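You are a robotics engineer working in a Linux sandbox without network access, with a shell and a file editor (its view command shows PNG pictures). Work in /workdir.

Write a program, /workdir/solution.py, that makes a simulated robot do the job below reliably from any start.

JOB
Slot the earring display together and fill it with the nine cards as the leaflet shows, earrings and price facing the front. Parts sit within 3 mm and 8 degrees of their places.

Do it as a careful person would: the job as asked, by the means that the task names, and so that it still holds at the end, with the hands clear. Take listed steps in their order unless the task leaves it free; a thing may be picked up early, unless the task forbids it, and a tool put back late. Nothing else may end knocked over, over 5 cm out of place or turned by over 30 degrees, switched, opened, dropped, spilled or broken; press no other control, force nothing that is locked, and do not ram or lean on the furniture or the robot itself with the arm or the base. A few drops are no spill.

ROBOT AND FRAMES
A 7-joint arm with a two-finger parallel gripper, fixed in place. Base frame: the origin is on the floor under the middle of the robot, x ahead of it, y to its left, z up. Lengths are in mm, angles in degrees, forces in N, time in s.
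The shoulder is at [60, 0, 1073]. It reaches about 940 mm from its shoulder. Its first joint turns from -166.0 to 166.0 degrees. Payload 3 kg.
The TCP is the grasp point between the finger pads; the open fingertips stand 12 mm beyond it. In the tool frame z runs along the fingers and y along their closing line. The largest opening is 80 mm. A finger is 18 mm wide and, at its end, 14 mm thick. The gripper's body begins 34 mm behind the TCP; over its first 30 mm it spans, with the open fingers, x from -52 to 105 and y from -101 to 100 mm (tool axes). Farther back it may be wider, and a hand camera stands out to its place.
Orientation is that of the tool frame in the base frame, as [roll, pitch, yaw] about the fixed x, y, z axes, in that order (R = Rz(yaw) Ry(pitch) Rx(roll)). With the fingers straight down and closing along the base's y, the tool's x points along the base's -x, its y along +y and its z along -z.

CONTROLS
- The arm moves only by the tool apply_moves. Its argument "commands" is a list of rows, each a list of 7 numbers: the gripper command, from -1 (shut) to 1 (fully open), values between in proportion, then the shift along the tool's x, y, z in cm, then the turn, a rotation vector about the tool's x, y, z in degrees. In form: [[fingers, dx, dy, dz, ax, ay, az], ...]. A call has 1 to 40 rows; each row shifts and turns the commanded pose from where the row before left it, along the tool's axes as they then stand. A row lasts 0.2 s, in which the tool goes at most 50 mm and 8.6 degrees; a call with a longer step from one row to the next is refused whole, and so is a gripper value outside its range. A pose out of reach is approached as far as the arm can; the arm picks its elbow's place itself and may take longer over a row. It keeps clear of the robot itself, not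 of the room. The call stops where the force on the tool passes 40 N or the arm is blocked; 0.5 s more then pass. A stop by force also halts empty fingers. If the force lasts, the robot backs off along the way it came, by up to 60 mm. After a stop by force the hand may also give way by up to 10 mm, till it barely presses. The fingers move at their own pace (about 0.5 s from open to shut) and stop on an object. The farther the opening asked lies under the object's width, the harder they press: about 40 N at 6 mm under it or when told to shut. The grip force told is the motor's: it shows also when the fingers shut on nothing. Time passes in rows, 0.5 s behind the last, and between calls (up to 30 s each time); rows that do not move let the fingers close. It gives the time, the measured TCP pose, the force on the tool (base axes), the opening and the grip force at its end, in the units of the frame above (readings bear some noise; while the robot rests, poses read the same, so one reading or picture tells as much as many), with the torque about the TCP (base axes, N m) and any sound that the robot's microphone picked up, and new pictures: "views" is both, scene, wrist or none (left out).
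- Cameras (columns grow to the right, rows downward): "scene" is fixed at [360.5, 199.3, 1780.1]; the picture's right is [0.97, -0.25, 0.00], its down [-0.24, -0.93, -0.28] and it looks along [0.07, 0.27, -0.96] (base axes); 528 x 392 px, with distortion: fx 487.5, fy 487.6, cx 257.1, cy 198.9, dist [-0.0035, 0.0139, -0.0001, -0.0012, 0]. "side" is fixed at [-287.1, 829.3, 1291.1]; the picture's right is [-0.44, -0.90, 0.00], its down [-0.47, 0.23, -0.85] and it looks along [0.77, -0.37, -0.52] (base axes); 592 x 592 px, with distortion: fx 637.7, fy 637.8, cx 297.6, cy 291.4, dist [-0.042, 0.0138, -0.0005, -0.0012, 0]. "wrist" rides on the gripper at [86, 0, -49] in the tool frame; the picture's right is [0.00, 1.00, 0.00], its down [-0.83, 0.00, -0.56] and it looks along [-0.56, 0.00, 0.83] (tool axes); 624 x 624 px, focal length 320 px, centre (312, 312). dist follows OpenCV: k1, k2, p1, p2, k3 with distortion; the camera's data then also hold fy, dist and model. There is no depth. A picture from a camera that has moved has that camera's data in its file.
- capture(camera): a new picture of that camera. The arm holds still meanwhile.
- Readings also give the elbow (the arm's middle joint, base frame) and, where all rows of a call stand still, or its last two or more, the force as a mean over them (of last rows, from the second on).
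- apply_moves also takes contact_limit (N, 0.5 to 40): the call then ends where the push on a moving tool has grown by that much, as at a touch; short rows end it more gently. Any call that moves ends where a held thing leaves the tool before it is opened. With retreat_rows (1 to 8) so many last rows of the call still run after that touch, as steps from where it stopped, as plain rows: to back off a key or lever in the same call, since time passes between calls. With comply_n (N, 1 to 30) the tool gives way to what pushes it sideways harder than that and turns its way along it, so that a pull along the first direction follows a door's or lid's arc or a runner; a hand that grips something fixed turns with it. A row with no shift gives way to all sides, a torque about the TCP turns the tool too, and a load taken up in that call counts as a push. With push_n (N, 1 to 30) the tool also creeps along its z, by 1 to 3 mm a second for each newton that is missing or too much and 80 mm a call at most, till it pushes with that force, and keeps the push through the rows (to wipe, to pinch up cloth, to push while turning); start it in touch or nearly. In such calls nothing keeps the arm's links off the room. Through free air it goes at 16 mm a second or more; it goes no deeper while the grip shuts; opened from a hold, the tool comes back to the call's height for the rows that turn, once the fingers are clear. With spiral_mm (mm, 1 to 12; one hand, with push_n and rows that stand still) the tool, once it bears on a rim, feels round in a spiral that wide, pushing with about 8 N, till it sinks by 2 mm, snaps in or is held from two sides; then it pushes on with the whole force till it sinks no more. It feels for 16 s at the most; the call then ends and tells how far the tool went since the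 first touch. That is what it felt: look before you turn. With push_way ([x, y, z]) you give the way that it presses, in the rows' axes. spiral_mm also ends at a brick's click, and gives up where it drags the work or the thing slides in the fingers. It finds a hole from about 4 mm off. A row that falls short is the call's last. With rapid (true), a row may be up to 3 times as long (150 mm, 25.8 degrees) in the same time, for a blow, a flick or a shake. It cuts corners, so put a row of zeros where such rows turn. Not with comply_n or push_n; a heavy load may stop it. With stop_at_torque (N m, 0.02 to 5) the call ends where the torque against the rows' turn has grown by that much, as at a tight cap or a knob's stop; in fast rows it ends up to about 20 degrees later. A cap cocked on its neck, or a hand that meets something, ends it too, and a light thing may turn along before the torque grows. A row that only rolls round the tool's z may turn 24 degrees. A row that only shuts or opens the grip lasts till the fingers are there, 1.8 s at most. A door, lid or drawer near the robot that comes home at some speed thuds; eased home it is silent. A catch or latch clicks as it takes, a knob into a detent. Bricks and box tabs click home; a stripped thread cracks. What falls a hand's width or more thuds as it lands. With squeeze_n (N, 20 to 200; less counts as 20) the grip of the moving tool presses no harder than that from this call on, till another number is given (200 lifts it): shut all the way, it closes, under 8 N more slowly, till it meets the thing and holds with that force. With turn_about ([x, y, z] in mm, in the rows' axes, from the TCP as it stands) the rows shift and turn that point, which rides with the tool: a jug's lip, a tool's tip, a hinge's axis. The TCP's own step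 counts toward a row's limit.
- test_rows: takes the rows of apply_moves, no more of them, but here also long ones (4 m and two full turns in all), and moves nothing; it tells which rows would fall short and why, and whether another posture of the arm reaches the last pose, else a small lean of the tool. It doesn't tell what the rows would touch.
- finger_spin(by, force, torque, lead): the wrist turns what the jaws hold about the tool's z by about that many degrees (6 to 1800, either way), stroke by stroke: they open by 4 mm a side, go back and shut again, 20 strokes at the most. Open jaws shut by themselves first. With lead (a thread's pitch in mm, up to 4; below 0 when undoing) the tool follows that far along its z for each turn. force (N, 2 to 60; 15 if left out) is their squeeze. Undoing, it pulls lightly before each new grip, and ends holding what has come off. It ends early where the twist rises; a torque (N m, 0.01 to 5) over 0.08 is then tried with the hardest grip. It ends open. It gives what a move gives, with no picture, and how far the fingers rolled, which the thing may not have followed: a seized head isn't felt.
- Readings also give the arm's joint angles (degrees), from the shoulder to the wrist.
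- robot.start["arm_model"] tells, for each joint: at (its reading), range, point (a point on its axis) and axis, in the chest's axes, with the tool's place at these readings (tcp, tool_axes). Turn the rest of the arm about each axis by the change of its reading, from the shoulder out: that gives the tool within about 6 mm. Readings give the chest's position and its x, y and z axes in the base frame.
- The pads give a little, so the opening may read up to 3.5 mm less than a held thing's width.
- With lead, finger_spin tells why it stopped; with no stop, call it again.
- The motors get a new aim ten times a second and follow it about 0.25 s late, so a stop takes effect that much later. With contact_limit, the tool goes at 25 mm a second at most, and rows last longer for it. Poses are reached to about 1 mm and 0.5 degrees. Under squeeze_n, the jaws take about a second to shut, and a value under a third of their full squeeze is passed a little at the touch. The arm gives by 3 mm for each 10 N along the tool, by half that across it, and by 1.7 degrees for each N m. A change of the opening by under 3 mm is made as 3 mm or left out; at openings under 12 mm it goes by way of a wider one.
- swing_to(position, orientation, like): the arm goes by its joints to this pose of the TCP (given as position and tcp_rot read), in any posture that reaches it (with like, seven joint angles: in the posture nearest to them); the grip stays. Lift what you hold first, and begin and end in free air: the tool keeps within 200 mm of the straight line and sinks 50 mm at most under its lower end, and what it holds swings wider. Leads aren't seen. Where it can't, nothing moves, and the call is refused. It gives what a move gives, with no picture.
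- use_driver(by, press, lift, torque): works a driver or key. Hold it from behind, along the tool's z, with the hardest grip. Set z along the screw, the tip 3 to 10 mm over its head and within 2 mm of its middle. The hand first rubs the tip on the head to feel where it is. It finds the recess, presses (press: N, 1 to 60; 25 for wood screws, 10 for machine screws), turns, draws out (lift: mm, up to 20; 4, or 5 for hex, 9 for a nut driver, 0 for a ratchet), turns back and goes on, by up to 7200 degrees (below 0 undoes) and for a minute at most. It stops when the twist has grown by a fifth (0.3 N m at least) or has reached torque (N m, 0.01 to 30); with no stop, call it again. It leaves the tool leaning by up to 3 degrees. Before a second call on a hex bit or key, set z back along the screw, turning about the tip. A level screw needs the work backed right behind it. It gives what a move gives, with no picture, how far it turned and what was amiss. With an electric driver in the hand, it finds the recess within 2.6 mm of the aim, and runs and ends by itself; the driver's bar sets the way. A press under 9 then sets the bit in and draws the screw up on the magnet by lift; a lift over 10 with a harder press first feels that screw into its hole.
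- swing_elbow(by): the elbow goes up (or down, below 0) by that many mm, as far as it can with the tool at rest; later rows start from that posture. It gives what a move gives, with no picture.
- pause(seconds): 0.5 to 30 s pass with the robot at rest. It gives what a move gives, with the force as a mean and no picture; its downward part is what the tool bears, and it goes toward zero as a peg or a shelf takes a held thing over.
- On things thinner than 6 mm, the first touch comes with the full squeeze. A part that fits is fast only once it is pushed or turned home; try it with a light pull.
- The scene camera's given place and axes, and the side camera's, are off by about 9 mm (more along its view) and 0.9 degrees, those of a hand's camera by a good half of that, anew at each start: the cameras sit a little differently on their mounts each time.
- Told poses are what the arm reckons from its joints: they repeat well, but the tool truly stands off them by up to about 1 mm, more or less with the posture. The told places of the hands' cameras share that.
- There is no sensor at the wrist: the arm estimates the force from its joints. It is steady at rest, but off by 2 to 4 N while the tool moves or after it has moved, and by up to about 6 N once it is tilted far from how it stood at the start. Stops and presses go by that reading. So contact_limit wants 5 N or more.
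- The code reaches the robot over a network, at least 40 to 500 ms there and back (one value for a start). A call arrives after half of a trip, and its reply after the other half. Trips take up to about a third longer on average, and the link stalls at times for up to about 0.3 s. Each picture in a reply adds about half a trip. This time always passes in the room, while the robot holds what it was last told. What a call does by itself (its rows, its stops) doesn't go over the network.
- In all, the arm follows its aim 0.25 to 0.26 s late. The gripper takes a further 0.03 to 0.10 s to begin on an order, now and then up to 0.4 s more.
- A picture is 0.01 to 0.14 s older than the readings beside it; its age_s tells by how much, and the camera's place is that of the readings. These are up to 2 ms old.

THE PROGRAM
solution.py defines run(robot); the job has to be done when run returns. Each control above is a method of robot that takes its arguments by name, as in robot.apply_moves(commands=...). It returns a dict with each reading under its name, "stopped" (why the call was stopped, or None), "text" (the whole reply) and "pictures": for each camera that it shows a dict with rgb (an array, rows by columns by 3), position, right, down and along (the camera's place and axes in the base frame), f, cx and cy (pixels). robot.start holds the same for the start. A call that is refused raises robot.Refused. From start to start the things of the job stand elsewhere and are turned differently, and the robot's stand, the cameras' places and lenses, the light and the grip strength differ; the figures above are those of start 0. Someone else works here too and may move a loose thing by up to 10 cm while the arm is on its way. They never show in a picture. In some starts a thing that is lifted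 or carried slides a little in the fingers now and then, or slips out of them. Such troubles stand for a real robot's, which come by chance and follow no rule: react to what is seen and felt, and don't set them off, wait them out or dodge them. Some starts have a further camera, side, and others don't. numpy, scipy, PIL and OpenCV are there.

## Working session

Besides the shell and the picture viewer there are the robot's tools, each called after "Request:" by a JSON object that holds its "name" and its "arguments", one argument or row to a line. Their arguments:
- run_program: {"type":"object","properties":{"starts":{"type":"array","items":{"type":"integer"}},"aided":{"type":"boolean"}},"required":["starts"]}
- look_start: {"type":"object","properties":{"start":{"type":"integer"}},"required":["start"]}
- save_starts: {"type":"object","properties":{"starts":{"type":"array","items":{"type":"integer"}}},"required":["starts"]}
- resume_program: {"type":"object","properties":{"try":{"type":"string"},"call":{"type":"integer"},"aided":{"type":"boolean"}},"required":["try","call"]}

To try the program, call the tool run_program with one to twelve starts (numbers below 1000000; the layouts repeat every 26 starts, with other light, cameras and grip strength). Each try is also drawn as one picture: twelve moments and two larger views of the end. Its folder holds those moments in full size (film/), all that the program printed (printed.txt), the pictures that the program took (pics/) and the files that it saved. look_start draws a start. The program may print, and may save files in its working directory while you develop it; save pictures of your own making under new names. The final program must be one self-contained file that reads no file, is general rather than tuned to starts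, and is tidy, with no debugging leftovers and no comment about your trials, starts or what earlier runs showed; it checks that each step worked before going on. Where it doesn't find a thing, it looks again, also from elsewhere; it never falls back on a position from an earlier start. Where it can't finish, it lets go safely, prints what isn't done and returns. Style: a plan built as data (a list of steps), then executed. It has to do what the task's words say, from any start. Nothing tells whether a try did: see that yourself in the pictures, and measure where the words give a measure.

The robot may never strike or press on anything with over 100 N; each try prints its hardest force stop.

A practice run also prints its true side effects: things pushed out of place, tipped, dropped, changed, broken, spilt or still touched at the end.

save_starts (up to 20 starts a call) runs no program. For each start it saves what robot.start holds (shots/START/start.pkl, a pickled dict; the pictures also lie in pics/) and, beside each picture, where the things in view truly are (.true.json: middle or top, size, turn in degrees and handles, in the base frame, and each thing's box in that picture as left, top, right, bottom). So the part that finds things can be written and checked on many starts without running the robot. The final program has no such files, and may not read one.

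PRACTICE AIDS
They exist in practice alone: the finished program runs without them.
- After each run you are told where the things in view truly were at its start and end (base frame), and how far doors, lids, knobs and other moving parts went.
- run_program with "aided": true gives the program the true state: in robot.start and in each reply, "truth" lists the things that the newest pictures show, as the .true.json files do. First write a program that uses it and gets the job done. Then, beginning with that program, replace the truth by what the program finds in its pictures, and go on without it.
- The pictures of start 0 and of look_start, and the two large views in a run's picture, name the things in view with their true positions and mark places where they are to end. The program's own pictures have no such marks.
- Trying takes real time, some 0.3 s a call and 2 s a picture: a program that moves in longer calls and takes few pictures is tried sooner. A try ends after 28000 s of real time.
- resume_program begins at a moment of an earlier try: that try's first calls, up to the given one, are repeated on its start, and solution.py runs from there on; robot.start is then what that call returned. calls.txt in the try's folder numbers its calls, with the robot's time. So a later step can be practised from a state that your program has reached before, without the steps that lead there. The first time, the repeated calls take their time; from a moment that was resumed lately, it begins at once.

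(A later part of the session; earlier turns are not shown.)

```bash
cd /workdir && wc -l src/*.py dev/*.py && cat build.sh && cat /tmp/cfg.py && cat src/d_job.py
```

```text
   333 src/a_geom.py
   419 src/b_vision.py
   123 src/c_arm.py
   966 src/d_job.py
    38 dev/base0.py
    24 dev/c1.py
    21 dev/c10.py
    14 dev/c2.py
    21 dev/c3.py
    19 dev/c4.py
    24 dev/c5.py
    21 dev/c6.py
     7 dev/c7.py
    15 dev/c8.py
    12 dev/c9.py
     9 dev/chk.py
    20 dev/col.py
    30 dev/col2.py
     9 dev/col3.py
    51 dev/common.py
     8 dev/edit.py
    94 dev/ef.py
    25 dev/explore.py
    35 dev/hooks.py
    66 dev/hunt.py
    10 dev/land.py
    15 dev/leaf.py
    12 dev/leaf2.py
   517 dev/lib.py
    22 dev/lies.py
    16 dev/m1.py
    16 dev/m2.py
    11 dev/m3.py
    27 dev/m4.py
    23 dev/m5.py
    26 dev/marks.py
    11 dev/miss.py
    13 dev/mont.py
    20 dev/oj.py
    16 dev/p22.py
    36 dev/plan_all.py
    12 dev/r1.py
     5 dev/r2.py
    16 dev/sl2.py
    16 dev/slides.py
    12 dev/slips.py
    12 dev/t1.py
    23 dev/t10.py
    15 dev/t2.py
    12 dev/t3.py
    13 dev/t4.py
     9 dev/t5.py
     4 dev/t6.py
    10 dev/t7.py
    27 dev/t8.py
    10 dev/t9.py
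    24 dev/th.py
    17 dev/tm.py
    10 dev/v.py
    17 dev/x1.py
     7 dev/x_all.py
    28 dev/x_drop.py
     8 dev/x_load.py
    11 dev/x_some.py
    22 dev/x_stats.py
     6 dev/z1.py
  3541 total
#!/bin/sh
cd /workdir && cat src/a_geom.py src/b_vision.py src/c_arm.py src/d_job.py dev/hooks.py $@ > solution.py && python3 -m py_compile solution.py
_STEPS=[7,0,1]; _DROPS=[(0,0.0,0.9),(1,0.3,0.95),(7,0.0,0.5)]


# ---------------------------------------------------------------- the plan

@dataclass
class Step:
    """A part goes into its support, to the seat in the support's frame, sliding in by depth.

    The leaflet leaves the order free among the steps of one stage.
    """
    stage: str
    name: str
    shape: Shape
    support: str
    seat: np.ndarray
    depth: float


# Sides and rails are set toward the back of their play, as the cards lean forward in theirs.
ROWS = {"front": ("pink", "teal", "black"), "middle": ("teal", "black", "pink"),
        "top": ("black", "pink", "teal")}
PLAN = [
    Step("sides", "left side", SIDE, "base", shift(-90, 15.4, 4) @ spin(z=90), 10),
    Step("sides", "right side", SIDE, "base", shift(90, 15.4, 4) @ spin(z=90), 10),
    Step("rails", "front rail", RAIL, "base", shift(0, -26.4, 25), 11),
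    Step("rails", "middle rail", RAIL, "base", shift(0, 13.6, 55), 11),
    Step("rails", "top rail", RAIL, "base", shift(0, 53.6, 85), 11),
    Step("cones", "left cone", CONE, "base", shift(-102, -66, 14), 10),
    Step("cones", "right cone", CONE, "base", shift(102, -66, 14), 10),
    Step("plaque", "plaque", PLAQUE, "base", shift(0, -68, 4), 10),
] + [Step(row, f"{colour} card of the {row} row", card, f"{row} rail",
          shift(70 * (colours.index(colour) - 1), 0.1, 10), 10)
     for row, colours in ROWS.items() for colour, card in CARDS.items()]

BASE_VIEWS = [hand(0, -15, 120), hand(0, 20, 105, 0, 20), hand(20, 0, 140, 90),
              hand(10, 0, 105, 90, 25), hand(0, 10, 150, 170)]
SURVEY = [((SIDE, RAIL), [hand(-290, -20, 230), hand(-340, -40, 200, -30)]),
          ((*CARDS.values(), PLAQUE, CONE), [hand(250, -30, 220), hand(330, -20, 190)])]
AREAS = [(450, -50), (450, 60), (270, -30), (-270, -30), (0, -60), (-450, -20)]
REVIEW, PARKED = hand(0, -50, 190, 0, 15), hand(0, -120, 260, 0, -15)

# The tray and the table, the other goods that may lie on it, and the board with the leaflet.
GROUND = np.array([box(MAT_X + RIM, (TRAY_EDGE, MAT_Y[1] + RIM), (-50, 0)),
                   box(900, (TABLE_EDGE, 600), (-50, -TABLE_DROP))])
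GOODS = np.array([box((430 * s, 900 * s), (TABLE_EDGE, 600), (-50, 30)) for s in (-1, 1)])
LEAFLET_POSE, LEAFLET = shift(0, 144, 0) @ spin(x=-30), box(218, (0, 20), (-12, 420))[None]

# How well a fit has to be rated, and how far a part may be from where it is thought to be.
SURE, LIKELY, POSSIBLE = 0.82, 0.7, 0.48
IN_RACK, ON_FLAT = (1.5, 1.5, 0.4, 2.5, 0.1, 0.5), (3, 3, 0.5, 0.4, 0.4, 3)
IN_SEAT, AS_SUPPORT = (1, 1, 1.5, 2, 0.5, 0.5), (2, 2, 0.7, 0.15, 0.15, 0.4)
FIRM_IN_HAND, SUNK_IN_HAND = (0.3, 0.6, 0.3, 2, 0.3, 0.25), (0.4, 0.6, 11, 2, 0.5, 0.25)
ASTRAY, ASTRAY_IN_HAND = (2, 2, 2, 3, 3, 3), (2, 0.6, 2, 2, 3, 1)

ATTEMPTS = 12

# Where room for putting a part down is looked for.
AT_FRONT = [shift(x, -95, 0) for x in span(330, 15)]
ON_MAT = [shift(y=y) @ T for T in AT_FRONT for y in (0, 25, 50, 95)]
ON_BASE = [shift(x, y, 14) for x in span(45, 15) for y in (-30, 0, 30)]

# A part first enters its seat by ENTRY. Where it doesn't, it is tried a little to each side.
ENTRY = 6.0
ACROSS, ALONG = (0, -1.2, 1.2, -2.4, 2.4, -3.6, 3.6), (0, 1.3, -1.3, 2.6, -2.6, 4, -4)
AROUND = sorted(product(ALONG, ACROSS), key=norm)[:21]


@dataclass
class Spot:
    """Where a part may be put: its seat in a support's frame, and how deep it slides in there."""
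    support: Thing
    seat: np.ndarray
    depth: float = 0.0
    cost: float = 0.0

    @property
    def T(self):
        return self.support.T @ self.seat


def resting(shape, turn):
    """The pose of a part, so turned, that rests with its middle over the origin."""
    T = shift(*-apply(turn, shape.middle)) @ turn
    return shift(z=-apply(T, shape.corners)[:, 2].min()) @ T


FLAT = [spin(x=90), spin(z=180) @ spin(x=-90)]


def foothold(shape):
    """How far behind an edge the middle of a flat board stays when its top is to stick out."""
    return max(4, shape.middle[2] - 23)


def stances(shape, fallen):
    """The ways in which a part may stand in the tray's frame, or lie if it may have fallen."""
    if shape is RAIL:
        return [spin(z=a) for a in span(90, 2)]
    if shape is SIDE:
        return [spin(z=0), spin(z=180)]
    if shape is CONE:
        return [np.eye(4)] + [resting(CONE, spin(z=a) @ spin(y=tilt)) for a in range(0, 360, 12)
                              for tilt in (90, 104.4) if fallen]
    return [spin(x=a) for a in ((0,) if shape is PLAQUE else (0, 3, 5.5, -5.5))]


@dataclass
class Grasp:
    """A way to take a part: the tool in the part's frame, and the part in the tool's once lifted.

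    The fingers come with that opening, go through the poses of the swing, and close to that width.
    """
    cost: float
    T: np.ndarray
    opening: float
    width: float
    held: np.ndarray = None
    swing: tuple = ()

    def __post_init__(self):
        self.held = inv(self.T) if self.held is None else self.held


def usual_grasps(shape, firm):
    """A cone may also be taken by its tip, which does for carrying but is not firm."""
    pads = [(5 * i, hand(x, 0, z, 90, pitch)) for i, (x, z) in enumerate(shape.holds)
            for pitch in span(135 if shape is CONE else 55, 5)]
    if shape is CONE and not firm:
        pads += [(10 + abs(roll) / 4, hand(0, 0, 47, 90, pitch) @ spin(x=roll))
                 for pitch in span(30, 5) for roll in (0, -8, 8)]
    turns = [(0, a) for a in range(0, 360, 8)] if shape is CONE else [(0, 0), (3, 180)]
    return [Grasp(cost + more, about((T[0, 3], 0, 0), spin(z=a)) @ T @ shift(z=-6),
                  shape.opening, shape.width) for cost, T in pads for more, a in turns]


def pinches(shape):
    """A stiff board that lies flat is taken by two of its edges."""
    return [Grasp(20 - 3 * deep + abs(x) / 10, shift(x, 0, z) @ spin(y=turn) @ spin(x=face)
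                  @ hand(0, 0, 12 * np.cos(a) + 9.3 * abs(np.sin(a)) - deep, yaw, np.degrees(a)),
                  width + 14, width)
            for x, z, turn, width in shape.pinches
            for face, yaw, deep in product((90, -90), (0, 180), (0, 1, 2, 3))
            for a in np.radians(span(55, 5))]


def scoop(shape, rim, up, yaw, slant, deep):
    """One finger reaches deep past a board's rim, at a slant to its face.

    Its pad raises the board about the far edge, pushing a little so that the rim stays on it.
    The fingers close only when that will lay the board flat against the pad.
    """
    length = -apply(inv(rim), shape.corners)[:, 2].min()
    thickness = shape.width / 2 + (up * shape.boxes[:, :, 1]).max()
    a = np.radians(slant)
    opening = (thickness + 1 + deep * np.sin(a)) / np.cos(a) + 7
    start = shift(y=-up * shape.width / 2) @ spin(x=-up * slant)
    tool = start @ hand(0, up * (opening / 2 - 1.1), 12 - deep, yaw)
    pad = apply(start, (0, -up * (1.1 - shape.width / 2), 0))
    raised = np.arcsin(max(0, np.sin(a) - (opening - shape.width) / 2 * np.cos(a) / length))
    swing = [rim @ shift(*(0, up * length * np.sin(b), length * (np.cos(b) - 1) - push) - pad) @ tool
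             for b, push in np.linspace((0, 1), (raised, 1 + 6 * a), 8)]
    aside = abs(apply(inv(rim), shape.middle)[0])
    return Grasp(5 + slant / 8 + max(0, slant - 58) + 70 / deep + aside / 4, rim @ tool, opening,
                 shape.width, inv(rim @ hand(0, 0, 12 - deep + slant / 35, yaw)), swing)


def scoops(shape):
    rims = [shift(x, 0, z) @ spin(y=outward) for x, z, outward in shape.rims]
    ways = (scoop(shape, *how) for how in
            product(rims, (-1, 1), (90, 270), (0, 25, 40, 52, 62, 70), (5, 6.5, 8, 10)))
    return [way for way in ways if clearance(inv(way.held), finger_boxes(shape.width),
                                             [(np.eye(4), shape.boxes)]) > -1]


@lru_cache(maxsize=None)
def grasps(shape, firm, astray):
    ways = usual_grasps(shape, firm)
    if astray:
        ways += scoops(shape) + pinches(shape)
    return [way for way in ways if clearance(way.T, HAND_BOXES, [(np.eye(4), shape.boxes)]) > 1.5]


def pushers(part):
    """Ways to push a lying board about through its middle, with the fingertips on the mat or
    on a level with a rack or the base: (cost, tool, direction, distance to the first touch)."""
    points, _, normals, faces = part.shape.samples(8)
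    upper = faces @ part.T[2, :3] > 0.5
    for point, normal in zip(apply(part.T, points[upper]), normals[upper] @ part.T[:3, :3].T):
        for veer, level in product(span(20, 10), (0, 10, 12, 14)):
            way = apply(spin(z=heading(part.middle - point) + veer), (1, 0, 0))
            glance = between(way, -normal * (1, 1, 0))
            if glance > 35 or level > max(0, point[2] - 1.2):
                continue
            start = shift(*(point - 21 * way)[:2], level + 0.5) @ spin(z=heading(normal))
            for yaw, pitch in product(range(0, 360, 30), span(25, 25)):
                a, b = np.radians((yaw, pitch))
                bulk = (14.3 * abs(np.cos(a)) + 9.3 * abs(np.sin(a))) / np.cos(np.radians(glance))
                yield (level / 3 + (abs(veer) + abs(pitch)) / 4 + glance / 8 + 4 * bool(yaw % 90),
                       start @ hand(0, 0, 12 * np.cos(b) + 9.3 * abs(np.sin(b)), yaw, pitch),
                       way, 21 - bulk)


def squared(T, shape, grasp):
    """A part's pose in the tool frame, once the pads have centred it and turned it flat."""
    if shape is CONE:
        turn = np.cross(T[:3, 2], T[:3, 2] * (1, 0, 1))
    else:
        across = T[:3, np.abs(T[1, :3]).argmax()]
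        turn = np.cross(across, (0, np.sign(across[1]), 0))
    T = spin(*np.degrees(turn)) @ T
    return shift(y=-(T @ inv(grasp.held))[1, 3]) @ T


def play(part):
    return ASTRAY if part.astray else IN_RACK if part.racked else ON_FLAT


def misfit(part, T):
    """How far a part is from the pose T: the shift of its foot, and its turn."""
    off = inv(T) @ part.T
    if part.shape is CONE:
        return norm(off[:3, 3]), between(off[:3, 2], (0, 0, 1))
    return norm(off[:3, 3]), min(norm(rotvec(off @ spin(z=a))) for a in part.shape.turns)


class Insertion:
    """Feels the held part into a spot: first across the slot, then along it.

    A board is tilted so that the corner at one end (-1 or 1) of its foot goes in ahead, well
    inside the slot. That corner slides to the slot's end, and the board swings in about it.
    Other parts (end 0) go in level. Places are those of the corner, in the spot's frame.
    """

    def __init__(self, arm, spot, end):
        self.arm, self.held, self.spot, self.end = arm, arm.held, spot, end
        self.foot = end * self.held.shape.foot
        self.tilt = end and np.degrees(np.arcsin((ENTRY + 2.5) / (2 * self.foot)))
        self.inside, self.entered = self.foot - 5 * end, spot.depth - ENTRY

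    def tool(self, x, y, z, tilted=True):
        return self.spot.T @ shift(x, y, z) @ spin(y=self.tilt * tilted) @ shift(-self.foot) \
            @ inv(self.held.T)

    def place(self, x=None):
        return apply(inv(self.spot.T) @ self.arm.T @ self.held.T,
                     (self.foot if x is None else x, 0, 0))

    def descend(self, offset, z):
        arm, x, y = self.arm, self.inside + offset[0], offset[1]
        over = self.tool(x, y, self.spot.depth + 4)
        arm.move(self.tool(x, y, self.place()[2]))
        if arm.feel(over):
            arm.settle(over, apply(self.held.T, (self.foot, 0, 0)))
            arm.feel(self.tool(x, y, z), 10.0, step=2.0)
        note("in", offset, self.place() - (self.inside, 0, 0))

    def withdraw(self):
        self.arm.move(shift(z=10 + max(0, self.spot.depth - self.place()[2])) @ self.arm.T, step=10)

    def sound(self):
        """A touch on the rim tells how low the part hangs in the fingers."""
        shape = self.held.shape
        self.descend((0, 5.5 + shape.width / 2 * bool(shape.foot)), self.spot.depth - 15)
        sunk = max(self.place()[2] - self.spot.depth + 0.5, -8 if self.held.astray else -1.5)
        self.held.T = inv(self.arm.T) @ shift(z=-sunk) @ self.arm.T @ self.held.T
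        self.withdraw()

    def swing_in(self, along, y):
        arm = self.arm
        if self.end or along:
            arm.feel(self.tool(self.foot + self.end + along, y, self.entered), step=2.0)
        x = self.place()[0]
        if not self.end or arm.feel(self.tool(x, y, self.entered, False), 12.0, step=2.0):
            arm.feel(self.tool(x - self.end / 2, y, -5, False), 12.0, step=2.0)
        note("home", along, x - self.foot, self.place(0))
        if self.place(0)[2] < 3:
            return True
        arm.feel(self.tool(x, y, self.entered + 1))
        return False

    def attempt(self, offset):
        self.descend(offset, self.entered)
        x, y, z = self.place()
        if z < self.entered + 2.5 and any(self.swing_in(offset[0] + (self.end or 1) * along, y)
                                        for along in ALONG):
            return True
        self.withdraw()
        return False

    def run(self):
        """Tells whether the part is home."""
        if not (self.held.astray and self.end) and self.attempt((0, 0)):
            return True
        self.sound()
        return any(map(self.attempt, AROUND if self.held.shape is CONE else product([0], ACROSS)))


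# ---------------------------------------------------------------- the job

class Job:
    def __init__(self, robot):
        self.robot, self.arm = robot, Arm(robot)
        self.base = Thing(BASE, np.eye(4))
        self.loose, self.placed, self.emptied = [], {"base": self.base}, []
        self.grasp, self.origin, self.lost = None, [], []
< truncated lines 377-725 >
..."""
        shape = part.shape

        def leading_to(spots, poses):
            ways = [(T, self.way(Thing(shape, self.tray @ T, astray=bool(shape.foot)), spots))
                    for T in poses]
            return [Spot(self.base, T, cost=way[0]) for T, way in ways if way]

        def laid(turns, places=ON_MAT, count=2):
            return [T @ resting(shape, turn) for turn in turns
                    for T in islice(self.free_places(part, places, resting(shape, turn)), count)]

        yield [Spot(rack, np.eye(4), shape.holder[1, 2], norm(rack.T[:2, 3]) / 20)
               for rack in self.emptied if rack.shape is shape
               and all(norm(t.T[:3, 3] - rack.T[:3, 3]) > 15 for t in self.loose)]
        if shape is RAIL:
            yield [Spot(self.base, T) for T in laid([np.eye(4)])]
        elif shape is SIDE:
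            turns = [spin(z=a) @ turn for a in span(90, 45) for turn in FLAT]
            yield leading_to(seats, laid(turns, ON_MAT + ON_BASE))
        elif shape is CONE:
            leaning = [spin(z=a) @ spin(y=tilt) for a in range(0, 360, 90) for tilt in (12, 24)]
            standing = [Spot(self.base, T, cost=between(T[:3, 2], (0, 0, 1)) / 4)
                        for T in laid([np.eye(4)] + leaning)]
            yield standing
            yield leading_to(standing, laid([spin(z=a) @ spin(y=104.4) for a in range(0, 360, 45)]))
        elif part.astray:
            if shape.pinches:
                brink = [shift(T[0, 3], TRAY_EDGE + foothold(shape)) for T in AT_FRONT]
                yield leading_to(seats, laid(FLAT, brink, 4))
            tipped = [spin(z=-a) @ spin(x=20) @ spin(y=a) for a in (90, 180, 270)]
            places = self.free_places(part, AT_FRONT, resting(shape, FLAT[0]))
            yield [Spot(self.base, T @ shift(*apply(turn, (0, 20, 0))[:2]) @ resting(shape, turn))
                   for T in islice(places, 3) for turn in tipped]

    def view_of(self, shape, grasp):
        """A pose over a grasp from which the part shows well; thin parts are seen from aside."""
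        aside = grasp[:3, 1] * -np.sign(grasp[:3, 1] @ (self.tray[:3, 1] + self.tray[:3, 0] / 2))
        return shift(*aside * (50 if shape.width < 10 else 0)) @ shift(z=50) @ grasp

    # Taking and putting

    def pick(self, part, grasp):
        arm, shape = self.arm, part.shape
        note("grasp", grasp.T[:3, 3], grasp.T[:3, 2], lean(part.T @ grasp.T), grasp.opening, grasp.cost)
        arm.opening, doubtful = grasp.opening, [replace(part)] * (2 if part.quality < LIKELY else 1)
        views = [] if part.astray else [self.view_of(shape, part.T @ grasp.T)]
        seen = self.examine(part, play(part), views)
        if seen.quality < (POSSIBLE if shape is CONE else LIKELY):
            self.phantoms += doubtful
            raise Mishap(f"the {shape.name} is not where it was")
        part.T, part.quality, tool = seen.T, seen.quality, seen.T @ grasp.T
        if part.astray and (lean(tool) > 60 or self.room(tool, grasp.opening, part) < -1):
            raise Mishap(f"the {shape.name} lies otherwise than it seemed")
        clear = backed_off(tool, min(50, 20 + part.corners[:, 2].max() - tool[2, 3]))
        self.travel(backed_off(tool, 50))
        arm.move(clear)
        arm.settle(clear, np.zeros(3), 0.6)
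        if not arm.feel(tool) and norm(arm.T[:3, 3] - tool[:3, 3]) > 2:
            self.shunned.append(tool)
            arm.move(backed_off(arm.T, 50))
            raise Mishap("the fingers met something")
        held = squared(inv(arm.T) @ tool @ grasp.held, shape, grasp)
        if grasp.swing and not arm.follow([arm.T] + [part.T @ T for T in grasp.swing], contact_limit=8.0):
            note("swing stopped", (arm.T - part.T @ grasp.swing[-1])[:3, 3], arm.reply["wrist_force"])
        arm.grip(0)
        note("grip", arm.gap, (inv(tool) @ arm.T)[:3, 3], arm.reply["wrist_force"])
        if not 0.05 < arm.gap < grasp.width + 2:
            arm.grip(grasp.opening)
            arm.move(backed_off(arm.T, 50))
            if part.quality < SURE:
                self.phantoms += doubtful
            if part.astray:
                self.shunned.append(tool)
            raise Mishap(f"the fingers missed the {shape.name}")
        self.loose.remove(part)
        self.grasp = grasp
        self.origin = [] if part.astray else [Spot(self.base, inv(self.tray) @ part.T)]
        if part.racked:
            rack = Thing(shape, levelled(part.T), True)
            self.emptied = [t for t in self.emptied if norm(t.middle - rack.middle) > 15] + [rack]
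            self.origin = [Spot(rack, np.eye(4), shape.holder[1, 2])]
        arm.held = Thing(shape, held, astray=part.astray)
        self.lift(part)

    def lift(self, part):
        """Raises the part just taken. If it is stuck or slides far in the fingers, it is set back."""
        arm, tool = self.arm, self.arm.T
        raised = shift(z=30) @ tool
        if not (arm.feel(raised, 20.0) if part.astray else arm.move(raised, step=10)):
            arm.feel(tool, 10.0)
            self.let_go(part)
            self.shunned.append(tool)
            raise Mishap(f"the {part.shape.name} did not lift")
        if self.look_in_hand(arm.shot()) > 10 and not part.astray:
            arm.feel(tool, 10.0, step=3.0)
            if (arm.T @ arm.held.T)[2, 3] < part.T[2, 3] + 4:
                self.let_go(part)
            raise Mishap(f"the {part.shape.name} slid in the fingers")

    def push(self, part, first, last):
        """Pushes a lying board along by its rear edge; it then has to be found anew."""
        arm = self.arm
        note("slide", apply(inv(self.tray), first[:3, 3]), apply(inv(self.tray), last[:3, 3]), rotvec(inv(self.tray @ hand(0, 0, 0)) @ first))
        arm.grip(0)
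        self.travel(shift(z=30) @ first)
        arm.settle(shift(z=15) @ first, np.zeros(3))
        if arm.feel(first) or arm.T[2, 3] < first[2, 3] + 1:
            arm.feel(last, 9.0, step=4.0)
        note("slid", (inv(last) @ arm.T)[:3, 3], arm.reply["wrist_force"])
        self.loose.remove(part)
        self.lost.append((part.shape, shift(*part.middle + last[:3, 3] - first[:3, 3])))
        arm.move(shift(z=30) @ arm.T, step=15)
        arm.grip(part.shape.opening)

    def look_in_hand(self, shot):
        """Measures the held part anew, and tells how far it has sunk in the fingers.

        A card shows only edge on here, so how low it hangs is left to be felt.
        """
        held, tool = self.arm.held, self.arm.T
        thing = replace(held, T=tool @ squared(held.T, held.shape, self.grasp))
        level = np.cross(tool[:3, 1], (0, 0, 1))
        pads = shift(*apply(tool, (0, 0, 6))) @ spin(z=heading(level))
        thin = held.shape in CARDS.values()
        seen = locate(thing, [shot], [], ASTRAY_IN_HAND if held.astray and not thin else FIRM_IN_HAND, pads)
        if not thin:
            sunk = locate(thing, [shot], [], SUNK_IN_HAND, pads)
            if sunk.T[2, 3] < seen.T[2, 3] - 2 and sunk.quality > seen.quality + 0.05:
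                seen = sunk
        note("in hand", (seen.T - thing.T)[:3, 3] @ pads[:3, :3], rotvec(inv(pads) @ seen.T @ inv(thing.T) @ pads), seen.quality, seen.quality)
        if seen.quality > POSSIBLE:
            held.T = inv(tool) @ seen.T
        return thing.T[2, 3] - (tool @ held.T)[2, 3]

    def look_at(self, support, shot):
        self.track(shot)
        if support.shape is RAIL:
            seen = self.measure(support, [shot], AS_SUPPORT)
            note("support", (inv(support.T) @ seen.T)[:3, 3], rotvec(inv(support.T) @ seen.T), seen.quality)
            support.T = seen.T if seen.quality > LIKELY else support.T

    def put(self, spot):
        """Sets the held part down at the spot and lets go. Gives it as it stands."""
        arm, held = self.arm, self.arm.held
        for _ in range(2):
            self.travel(shift(z=spot.depth + 20) @ spot.T @ inv(held.T))
            shot = arm.shot()
            self.look_in_hand(shot)
            self.look_at(spot.support, shot)
            if not spot.depth:
                arm.feel(shift(z=-4) @ spot.T @ inv(held.T), step=3.0)
            if not spot.depth or Insertion(arm, spot, self.leading_end(spot)).run():
                part = Thing(held.shape, spot.T, astray=held.astray)
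                self.let_go(part)
                return part
        raise Mishap(f"the {held.shape.name} does not go in")

    def let_go(self, part):
        arm = self.arm
        arm.grip(self.grasp.opening)
        arm.move(backed_off(arm.T, 22 + part.corners[:, 2].max() - arm.T[2, 3]), step=15)

    def put_away(self, seats=()):
        """Frees the hand: the part goes back where it came from, or to a stopover, or is at
        least set down gently where there is room."""
        arm, held = self.arm, self.arm.held
        if not held:
            return
        part = replace(held, T=arm.T @ held.T)
        for spots in chain([self.origin], self.stopovers(part, seats)):
            try:
                way = self.seating(part, replace(self.grasp, held=held.T), spots)
                if way:
                    self.put(way[1])
            except Mishap as why:
                print(f"putting the {held.shape.name} away: {why}")
            if not arm.held:
                return
        turn = resting(part.shape, pose((inv(self.tray) @ arm.T @ held.T)[:3, :3]))
        place = next(self.free_places(part, ON_MAT + ON_BASE, turn), shift(-270, -45, 20))
        tool = self.tray @ place @ turn @ inv(held.T)
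        self.travel(shift(z=40) @ tool, exact=False)
        arm.feel(shift(z=-60) @ arm.T)
        self.let_go(replace(held, T=arm.T @ held.T))

    # Checking

    def check(self, step, views=()):
        """Looks for a step's part at its seat. Only if it sits there is the step done."""
        seat = self.seat(step).T
        seen = self.examine(self.placed.setdefault(step.name, Thing(step.shape, seat)), IN_SEAT, views)
        del self.placed[step.name]
        away, turn = misfit(seen, self.seat(step).T)
        note("check", away, turn, seen.quality)
        if seen.quality > LIKELY and away < 3 and turn < 8:
            self.placed[step.name] = replace(seen, astray=False)
        elif seen.quality > LIKELY:
            self.loose.append(replace(seen, astray=True))
        else:
            self.lost.append((step.shape, seat))

    def review(self):
        """Looks the display over; a part that carries no other and is not in place is done again."""
        shot = self.shot_from(self.tray @ REVIEW)
        self.track(shot)
        for step in PLAN:
            part = self.placed[step.name]
            seen = self.measure(part, [shot], IN_SEAT)
            note("review", step.name, apply(inv(self.tray), seen.middle), misfit(seen, part.T), seen.quality)
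            if step.shape not in (SIDE, RAIL) and \
                    (seen.quality < LIKELY or misfit(seen, part.T)[0] > 2.5):
                self.check(step)

    # Doing a step

    def attempt(self, step):
        """Takes a part to the step's seat or, where no one grasp will do for that, nearer to it."""
        shape = step.shape
        if self.missing(shape) > 0:
            lost = [inv(self.tray) @ shift(*T[:3, 3]) for s, T in self.lost[::-1] if s is shape]
            self.search(shape, [T[:2, 3] for T in distinct(lost, shape, 80)])
        if not any(t.shape is shape for t in self.loose):
            self.search(shape, AREAS)
        if not any(t.shape is shape for t in self.loose):
            raise DeadEnd(f"no {shape.name} can be found")
        part, grasp, spot = self.choose(shape, self.seat(step))
        if not grasp:
            self.push(part, *spot)
            return
        self.pick(part, grasp)
        part = self.put(spot)
        if misfit(part, self.seat(step).T)[0] < 1:
            self.placed[step.name] = part
            self.track(self.arm.shot())
            self.check(step, [self.view_of(shape, part.T @ inv(grasp.held))])
            return
        note("stopover", apply(inv(self.tray), part.T[:3, 3]), part.T[:3, 2])
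        if shape.foot and not spot.depth:
            self.lost.append((shape, shift(*part.middle)))
            return
        if shape is CONE and part.T[2, 2] > 0.5:
            part.T = shift(*part.T[:2, 3], self.tray[2, 3])
        self.loose.append(Thing(shape, part.T, racked=bool(spot.depth), quality=1.0))

    def recover(self, step):
        """Frees the hand and finds out anew where everything is."""
        arm = self.arm
        self.put_away([self.seat(step)])
        strays = [t for t in self.loose if t.astray and t.shape is step.shape]
        lost = [(step.shape, shift(*t.middle)) for t in strays] + [(step.shape, arm.T)]
        self.loose = [t for t in self.loose if t not in strays]
        arm.grip(max(arm.opening, step.shape.opening))
        self.track(self.shot_from(self.tray @ REVIEW))
        self.survey()
        if self.missing(step.shape) > 0:
            self.check(step)
        self.lost += lost

    def carry_out(self, step):
        """Tries a step until it is done or seems hopeless for now."""
        dead_ends = 0
        for _ in range(ATTEMPTS):
            try:
                if self.troubled:
                    self.recover(self.troubled)
                self.troubled = None
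                if step.name not in self.placed:
                    self.attempt(step)
            except Mishap as why:
                print(f"{step.name}: {why}")
                note("MISHAP", why)
                self.troubled = self.troubled or step
                dead_ends += isinstance(why, DeadEnd)
            if step.name in self.placed or dead_ends == 2:
                return

    def undone(self, steps=PLAN):
        return [step for step in steps if step.name not in self.placed]

    def work(self):
        """Goes through the plan. A step that fails gets another go after the rest of its stage."""
        for _, stage in groupby(self.undone(), lambda step: step.stage):
            stage = list(stage)
            for _ in range(2):
                for step in self.undone(stage):
                    note("==", step.name)
                    self.carry_out(step)
            if self.undone(stage):
                raise Mishap(f"the {self.undone(stage)[0].name} could not be fitted")

    def stand_down(self):
        """Lets go of what the hand may hold, and takes the hand clear."""
        self.put_away()
        self.travel(self.tray @ PARKED)


def run(robot):
    job = Job(robot)
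    try:
        job.find_base()
        try:
            job.survey()
            for _ in range(3):
                if job.undone():
                    job.work()
                    job.review()
        finally:
            job.stand_down()
    except (Mishap, robot.Refused) as why:
        print(f"Stopped: {why}")
    undone = ", ".join(step.name for step in job.undone())
    print(f"Not done: {undone}" if undone else "All is in place.")
```

```bash
cd /workdir && sed -n 375,728p src/d_job.py
```

```text
                return
            arm.move(tray @ hand(0, -20, 270))
        raise Mishap("the display's base can't be found")

    def track(self, shot):
        """The tray slides when it is pushed, so all on it is moved to where the base shows."""
        seen = locate(self.base, [shot], self.hiders(self.base), AS_SUPPORT)
        note("track", (inv(self.tray) @ seen.T)[:3, 3], rotvec(inv(self.tray) @ seen.T), seen.quality)
        if seen.quality > LIKELY:
            slide = shift(z=self.tray[2, 3] - seen.T[2, 3]) @ levelled(seen.T) @ inv(self.tray)
            for thing in (*self.loose, *self.placed.values(), *self.emptied):
                thing.T = slide @ thing.T

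    def measure(self, part, shots, sigmas=None, tries=1500):
        sigmas = play(part) if sigmas is None else sigmas
        return locate(part, shots, self.hiders(part), sigmas, levelled(part.T), tries)

    def unknown(self, thing):
        """Whether there is room for a thing where it seems to be."""
        if thing.racked:
            room = clearance(*thing.rack, self.parts() + [t.rack for t in self.loose if t.racked])
        elif thing.astray:
            room = clearance(*thing.solid, self.parts() + [(self.tray, GROUND)]) + 9
        else:
            room = clearance(*thing.solid, self.solids())

        def alike(others):
            return [t for t in others if t.shape is thing.shape]

        known = alike(self.loose + list(self.placed.values()))
        failures = sum(t.astray == thing.astray and norm(t.middle - thing.middle) < thing.shape.radius
                       and clearance(*thing.solid, [t.solid]) < 4 for t in alike(self.phantoms))
        return room > -3 and failures < 2 and all(norm(t.middle - thing.middle) > 15 for t in known)

    def sightings(self, shape, shots, places, fallen=False):
        """Time and again, the best fit of a part of this kind where none is known to be."""
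        racked = shape.holder is not None
        turns = [pose(self.tray[:3, :3]) @ turn for turn in stances(shape, fallen)]
        ranked = islice(distinct(rank(shape, shots, turns, places, racked), shape, 8), 80)
        guesses, fits = [Thing(shape, T, racked) for T in ranked], {}
        while True:
            for guess in islice(filter(self.unknown, guesses), 5):
                fits[guess] = fits.get(guess) or self.measure(guess, shots, tries=300)
            yield max(filter(self.unknown, fits.values()), key=lambda t: t.quality,
                      default=Thing(shape, self.tray))

    def stray(self, hint, shots, around):
        """The best fit of a part like the hint, near it or elsewhere, that may lie any way."""
        shape = hint.shape
        known = [(t.shape.colour, t.solid) for t in (*self.loose, *self.placed.values())] \
            + [("wood", rack) for rack in self.racks()] \
            + [("mat", (self.tray, box(MAT_X, MAT_Y, (-50, 0.1))[None]))]
        alike = [solid for colour, solid in known if colour == shape.colour] \
            + [(self.tray, GROUND), (self.tray @ LEAFLET_POSE, LEAFLET)]
        unlike = [solid for colour, solid in known if colour != shape.colour]
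        poses = hunt(shape, shots, alike, unlike, self.tray @ shift(*around))
        guesses = filter(self.unknown, (Thing(shape, T, astray=True) for T in distinct(poses, shape, 4)))
        fits = [self.measure(guess, shots, tries=600) for guess in islice(guesses, 4)]
        fits.append(self.measure(Thing(shape, hint.T, astray=True), shots, np.multiply(ASTRAY, 2.5)))
        return max(filter(self.unknown, fits), key=lambda t: t.quality, default=Thing(shape, self.tray))

    def survey(self):
        """Forgets where the parts in stock were, and finds them from above."""
        self.loose = [t for t in self.loose if t.astray]
        places = self.ground((0, -10), (440, 150), 2.5)
        for shapes, views in SURVEY:
            for view in views:
                if any(map(self.missing, shapes)):
                    shot = self.shot_from(self.tray @ view)
                for shape in filter(self.missing, shapes):
                    for part in islice(self.sightings(shape, [shot], places), self.missing(shape)):
                        if part.quality < (LIKELY if part.racked else SURE):
                            break
                        note("found", part.shape.name, apply(inv(self.tray), part.T[:3, 3]), part.quality)
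                        self.loose.append(part)

    def outlooks(self, point, distance):
        """Poses of the hand from which to see a point, each from a new side, the front first."""
        here = shift(*point) @ pose(self.tray[:3, :3])
        options = [(abs(yaw) / 30, here @ hand(0, 0, 0, yaw, pitch) @ shift(z=-distance),
                    self.arm.opening) for yaw in span(150, 30) for pitch in span(30, 15)]
        sights = []
        for _, tool, _ in sorted(self.possible(options), key=lambda o: o[0]):
            sight = point - apply(tool, CAMERA)
            if all(between(sight, other) > 25 for other in sights):
                sights.append(sight)
                yield tool

    def shot_from(self, view):
        self.travel(view, exact=False)
        return self.arm.shot()

    def search(self, shape, areas):
        """Looks at one area after the other, from several sides, for a part that is missing."""
        best = Thing(shape, self.tray)
        for x, y in areas:
            views = self.outlooks(apply(self.tray, (x, y, 0)), 170)
            shots = [self.shot_from(view) for view in islice(views, 4)]
            seen = next(self.sightings(shape, shots, self.ground((x, y), (120, 120), 3), True))
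            note("search", (x, y), len(shots), apply(inv(self.tray), seen.middle), seen.quality)
            if seen.quality < SURE and len(shots) > 1:
                stray = self.stray(seen, shots, (x, y))
                note("stray", apply(inv(self.tray), stray.middle), stray.quality)
                seen = stray if stray.quality > seen.quality + 0.03 else seen
            if seen.astray and seen.quality > POSSIBLE:
                seen = right_way_round(self.examine(seen, ASTRAY), shots, self.hiders(), self.tray)
                note("lies", apply(inv(self.tray), seen.middle), (inv(self.tray) @ seen.T)[:3, 1], (inv(self.tray) @ seen.T)[:3, 2], seen.quality)
            best = max(best, seen, key=lambda t: t.quality)
            if best.quality > (SURE if best.astray else LIKELY):
                break
        if best.quality > POSSIBLE:
            self.loose.append(best)

    def examine(self, part, sigmas, views=()):
        """The part as it shows from two sides, and from more while that leaves doubt."""
        more = self.outlooks(part.middle, 60 + part.shape.radius)
        shots, seen = [], Thing(part.shape, part.T)
        for view in islice(chain(islice(more, 2 - len(views)), views, more), 4):
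            shots.append(self.shot_from(view))
            if len(shots) > 1 + part.astray:
                seen = self.measure(part, shots, np.multiply(sigmas, len(shots) - 1 - part.astray))
                note("look", apply(inv(self.tray), seen.T[:3, 3]), rotvec(inv(part.T) @ seen.T), seen.quality)
                if seen.quality > SURE:
                    break
        return right_way_round(seen, shots, self.hiders(part), part.T) if part.astray else seen

    # Getting about

    def room(self, tool, opening, but=None):
        return min(clearance(tool, HAND_BOXES, self.solids(but) + [(self.tray, GOODS)]),
                   clearance(tool, finger_boxes(opening), self.solids(but)))

    def travel(self, goal, exact=True):
        """Goes to the goal, no higher than what is in the way asks for."""
        arm, held = self.arm, self.arm.held

        def free(tool):
            return self.room(tool, max(arm.gap, arm.opening)) > 10 and \
                (not held or clearance(tool @ held.T, held.shape.boxes, self.solids()) > 22)

        arm.raise_elbow()
        for height in min(arm.T[2, 3], goal[2, 3]) + np.arange(0, 400, 10):
            way = [shift(z=max(0, height - T[2, 3])) @ T for T in (arm.T, goal)]
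            if all(map(free, arm.path(way[1:], 20.0, False, start=way[0]))):
                break
        if not arm.move(*way, goal):
            self.shunned.append(goal)
            note("not reached", apply(inv(self.tray), goal[:3, 3]), lean(goal), spare_reach(goal), arm.joints)
            if exact or arm.stopped:
                raise Mishap(f"the arm did not get there ({arm.stopped or 'out of reach'})")

    def possible(self, options, but=None):
        """Those (cost, tool, opening, ...) in reach and with room on the way down, easy first."""
        reachable = []
        for cost, tool, *rest in options:
            if tool[2, 2] < -0.56:
                wrist = abs(self.arm.wrist_at(tool))
                far = min(spare_reach(backed_off(tool, by)) for by in (0, 50))
                near = 400 - 2.5 * lean(tool) - far
                if wrist < WRIST_RANGE and min(far, near) > 0:
                    cost += lean(tool) / 10 + max(0, wrist - 110) / 10 + 60 / (min(far, near) + 6)
                    reachable.append((cost, tool, *rest))
        for cost, tool, opening, *rest in sorted(reachable, key=lambda o: o[0]):
            if self.room(tool, opening, but) > 0:
                room = min(self.room(backed_off(tool, by), opening, but) for by in (0, 12, 25, 50))
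                cost += 2 * max(0, 5 - room) + 10 * sum(
                    norm(T[:2, 3] - tool[:2, 3]) < 60 and norm(rotvec(inv(T) @ tool)) < 12
                    for T in self.shunned)
                if room > 0:
                    yield (cost, tool, opening, *rest)

    # Choosing

    def seating(self, part, grasp, spots):
        """The best (cost, spot) to bring a part to in that grasp, if there is any."""
        shape = part.shape
        wish = self.tray[:3, 0] if shape is RAIL else -self.tray[:3, 1]
        turned = [replace(spot, seat=spot.seat @ spin(z=a)) for spot in spots for a in shape.turns]
        options = [(spot.cost + between(T[:3, 0], wish) / 30 * (len(shape.turns) > 1), T,
                    grasp.opening, spot) for spot in turned for T in [spot.T @ inv(grasp.held)]]
        return min(((o[0], o[3]) for o in islice(self.possible(options, part), 4)),
                   key=lambda o: o[0], default=None)

    def comes_free(self, part, grasp):
        """Whether the fingers have room to close on a part that is astray, and to raise it."""
        way = [part.T @ T for T in (grasp.T, *grasp.swing)]
        return self.room(way[-1], grasp.width, part) > -1 and \
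            all(self.room(tool, grasp.opening, part) > 0 for tool in way[1::2])

    def way(self, part, spots):
        """The best (cost, grasp, spot) to take the part to one of the spots, if there is any."""
        options = [(grasp.cost, part.T @ grasp.T, grasp.opening, grasp) for grasp in
                   grasps(part.shape, all(spot.depth for spot in spots), part.astray)]
        ways = ((cost, grasp, self.seating(part, grasp, spots))
                for cost, tool, _, grasp in self.possible(options, part)
                if not part.astray or self.comes_free(part, grasp))
        return min(islice(((cost + end[0], grasp, end[1]) for cost, grasp, end in ways if end), 40),
                   key=lambda o: o[0], default=None)

    def choose(self, shape, seat):
        """A part, and a grasp and spot for it: the seat if one grasp will do, else a stopover.

        A flat board may get no grasp but a way to slide. What is astray or lies on the display
        comes first.
        """
        def orderly(part):
            x, y, _ = apply(inv(self.tray), part.middle)
            return not part.astray and (abs(x) > 135 or abs(y) > 95)

        for tier in (False, True):
            parts = [t for t in self.loose if t.shape is shape and orderly(t) == tier]
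            ways = [(way[0] + apply(inv(self.tray), part.middle)[1] / 10, part, *way[1:])
                    for part in parts for way in [self.way(part, [seat])] if way]
            if ways:
                return min(ways, key=lambda o: o[0])[1:]
            for part in parts:
                for spots in self.stopovers(part, [seat]):
                    way = self.way(part, spots)
                    if way:
                        return part, *way[1:]
                runway = shape.foot and part.astray and self.runway(part)
                if runway:
                    return part, None, runway
        raise DeadEnd(f"no {shape.name} can be taken")

    def leading_end(self, spot):
        """The end of the held board's foot that goes in first: the one nearer to the fingers,
        else the outer one, which then bears where its rail is carried."""
        held = self.arm.held
        lever = inv(held.T)[0, 3]
        wish = 1 if (lever if abs(lever) > 10 else spot.seat[0, 3]) >= 0 else -1
        ways = [Insertion(self.arm, spot, end) for end in (wish, -wish) if held.shape.foot]
        options = [(8 * i, way.tool(way.inside, 0, way.entered), self.arm.gap, way.end)
                   for i, way in enumerate(ways)]
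        return min(self.possible(options), key=lambda o: o[0], default=[0])[-1]

    def free_places(self, part, places, turn):
        """Those of the places with room for a part so turned, the best first, well apart."""
        everything = self.obstacles(part)
        on_base = [solid for solid in everything if solid[1] is not BASE.boxes]
        rated = []
        for T in places:
            there = self.tray @ T @ turn
            room = clearance(there, part.shape.boxes, on_base if T[2, 3] else everything)
            effort = abs(norm(there[:2, 3]) - 560) / 10 + norm(there[:2, 3] - part.middle[:2]) / 15
            if room > 4:
                rated.append((effort - min(room, 90), T))
        return distinct((T for _, T in sorted(rated, key=lambda r: r[0])), part.shape, 60)

    def runway(self, part):
        """The first and last pose of shut fingers that push a lying board toward the front.

        It goes as far as the next edge, of a rack or of the tray, over which it can stick out.
        """
        lying = replace(part, T=inv(self.tray) @ part.T)
        x, y, _ = lying.middle
        racks = [np.sort(apply(inv(self.tray) @ T, boxes[0]), 0) for T, boxes in self.racks()]
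        edges = [low[1] for low, high in racks if low[0] < x < high[0]] + [TRAY_EDGE]
        gaps = [y - edge - foothold(part.shape) for edge in edges]
        gap = min((gap for gap in gaps if gap > 5), default=0)
        if abs(lying.T[2, 1]) < 0.9 or not gap:
            return None
        options = [(cost + abs(way[0]) * 5, self.tray @ tool, 0,
                    self.tray[:3, :3] @ way * (slack - gap / way[1]))
                   for cost, tool, way, slack in pushers(lying) if way[1] < -0.5]
        others = self.obstacles(part)
        for _, tool, _, move in self.possible(options):
            way = [shift(*move * t) for t in np.linspace(0, 1, 9)]
            rooms = [clearance(shift(z=3) @ T @ part.T, part.shape.boxes[:1], others) for T in way]
            if min(rooms) > min(0, rooms[0] - 1) and all(self.room(T @ tool, 0, part) > 0 for T in way):
                return tool, way[-1] @ tool
        return None

    def stopovers(self, part, seats):
        """Lists of spots where a part may be put down to be taken anew, the most useful first.

        A board goes into an empty rack, or is laid flat so that it can be taken on to the seats,
        or is left to tip over with its top to the front. A cone is stood up on the mat, leaning
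        no more than lets it fall upright, or else laid so that it can be stood up.
        """
        shape = part.shape

        def leading_to(spots, poses):
            ways = [(T, self.way(Thing(shape, self.tray @ T, astray=bool(shape.foot)), spots))
                    for T in poses]
            return [Spot(self.base, T, cost=way[0]) for T, way in ways if way]

        def laid(turns, places=ON_MAT, count=2):
            return [T @ resting(shape, turn) for turn in turns
                    for T in islice(self.free_places(part, places, resting(shape, turn)), count)]

        yield [Spot(rack, np.eye(4), shape.holder[1, 2], norm(rack.T[:2, 3]) / 20)
               for rack in self.emptied if rack.shape is shape
               and all(norm(t.T[:3, 3] - rack.T[:3, 3]) > 15 for t in self.loose)]
        if shape is RAIL:
            yield [Spot(self.base, T) for T in laid([np.eye(4)])]
        elif shape is SIDE:
            turns = [spin(z=a) @ turn for a in span(90, 45) for turn in FLAT]
            yield leading_to(seats, laid(turns, ON_MAT + ON_BASE))
        elif shape is CONE:
            leaning = [spin(z=a) @ spin(y=tilt) for a in range(0, 360, 90) for tilt in (12, 24)]
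            standing = [Spot(self.base, T, cost=between(T[:3, 2], (0, 0, 1)) / 4)
                        for T in laid([np.eye(4)] + leaning)]
            yield standing
            yield leading_to(standing, laid([spin(z=a) @ spin(y=104.4) for a in range(0, 360, 45)]))
        elif part.astray:
            if shape.pinches:
                brink = [shift(T[0, 3], TRAY_EDGE + foothold(shape)) for T in AT_FRONT]
                yield leading_to(seats, laid(FLAT, brink, 4))
            tipped = [spin(z=-a) @ spin(x=20) @ spin(y=a) for a in (90, 180, 270)]
            places = self.free_places(part, AT_FRONT, resting(shape, FLAT[0]))
            yield [Spot(self.base, T @ shift(*apply(turn, (0, 20, 0))[:2]) @ resting(shape, turn))
                   for T in islice(places, 3) for turn in tipped]

    def view_of(self, shape, grasp):
        """A pose over a grasp from which the part shows well; thin parts are seen from aside."""
        aside = grasp[:3, 1] * -np.sign(grasp[:3, 1] @ (self.tray[:3, 1] + self.tray[:3, 0] / 2))
        return shift(*aside * (50 if shape.width < 10 else 0)) @ shift(z=50) @ grasp

    # Taking and putting

    def pick(self, part, grasp):
        arm, shape = self.arm, part.shape
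        note("grasp", grasp.T[:3, 3], grasp.T[:3, 2], lean(part.T @ grasp.T), grasp.opening, grasp.cost)
        arm.opening, doubtful = grasp.opening, [replace(part)] * (2 if part.quality < LIKELY else 1)
        views = [] if part.astray else [self.view_of(shape, part.T @ grasp.T)]
        seen = self.examine(part, play(part), views)
        if seen.quality < (POSSIBLE if shape is CONE else LIKELY):
            self.phantoms += doubtful
            raise Mishap(f"the {shape.name} is not where it was")
        part.T, part.quality, tool = seen.T, seen.quality, seen.T @ grasp.T
        if part.astray and (lean(tool) > 60 or self.room(tool, grasp.opening, part) < -1):
            raise Mishap(f"the {shape.name} lies otherwise than it seemed")
        clear = backed_off(tool, min(50, 20 + part.corners[:, 2].max() - tool[2, 3]))
        self.travel(backed_off(tool, 50))
        arm.move(clear)
        arm.settle(clear, np.zeros(3), 0.6)
        if not arm.feel(tool) and norm(arm.T[:3, 3] - tool[:3, 3]) > 2:
            self.shunned.append(tool)
            arm.move(backed_off(arm.T, 50))
            raise Mishap("the fingers met something")
        held = squared(inv(arm.T) @ tool @ grasp.held, shape, grasp)
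        if grasp.swing and not arm.follow([arm.T] + [part.T @ T for T in grasp.swing], contact_limit=8.0):
            note("swing stopped", (arm.T - part.T @ grasp.swing[-1])[:3, 3], arm.reply["wrist_force"])
        arm.grip(0)
        note("grip", arm.gap, (inv(tool) @ arm.T)[:3, 3], arm.reply["wrist_force"])
        if not 0.05 < arm.gap < grasp.width + 2:
            arm.grip(grasp.opening)
            arm.move(backed_off(arm.T, 50))
            if part.quality < SURE:
                self.phantoms += doubtful
            if part.astray:
                self.shunned.append(tool)
            raise Mishap(f"the fingers missed the {shape.name}")
```

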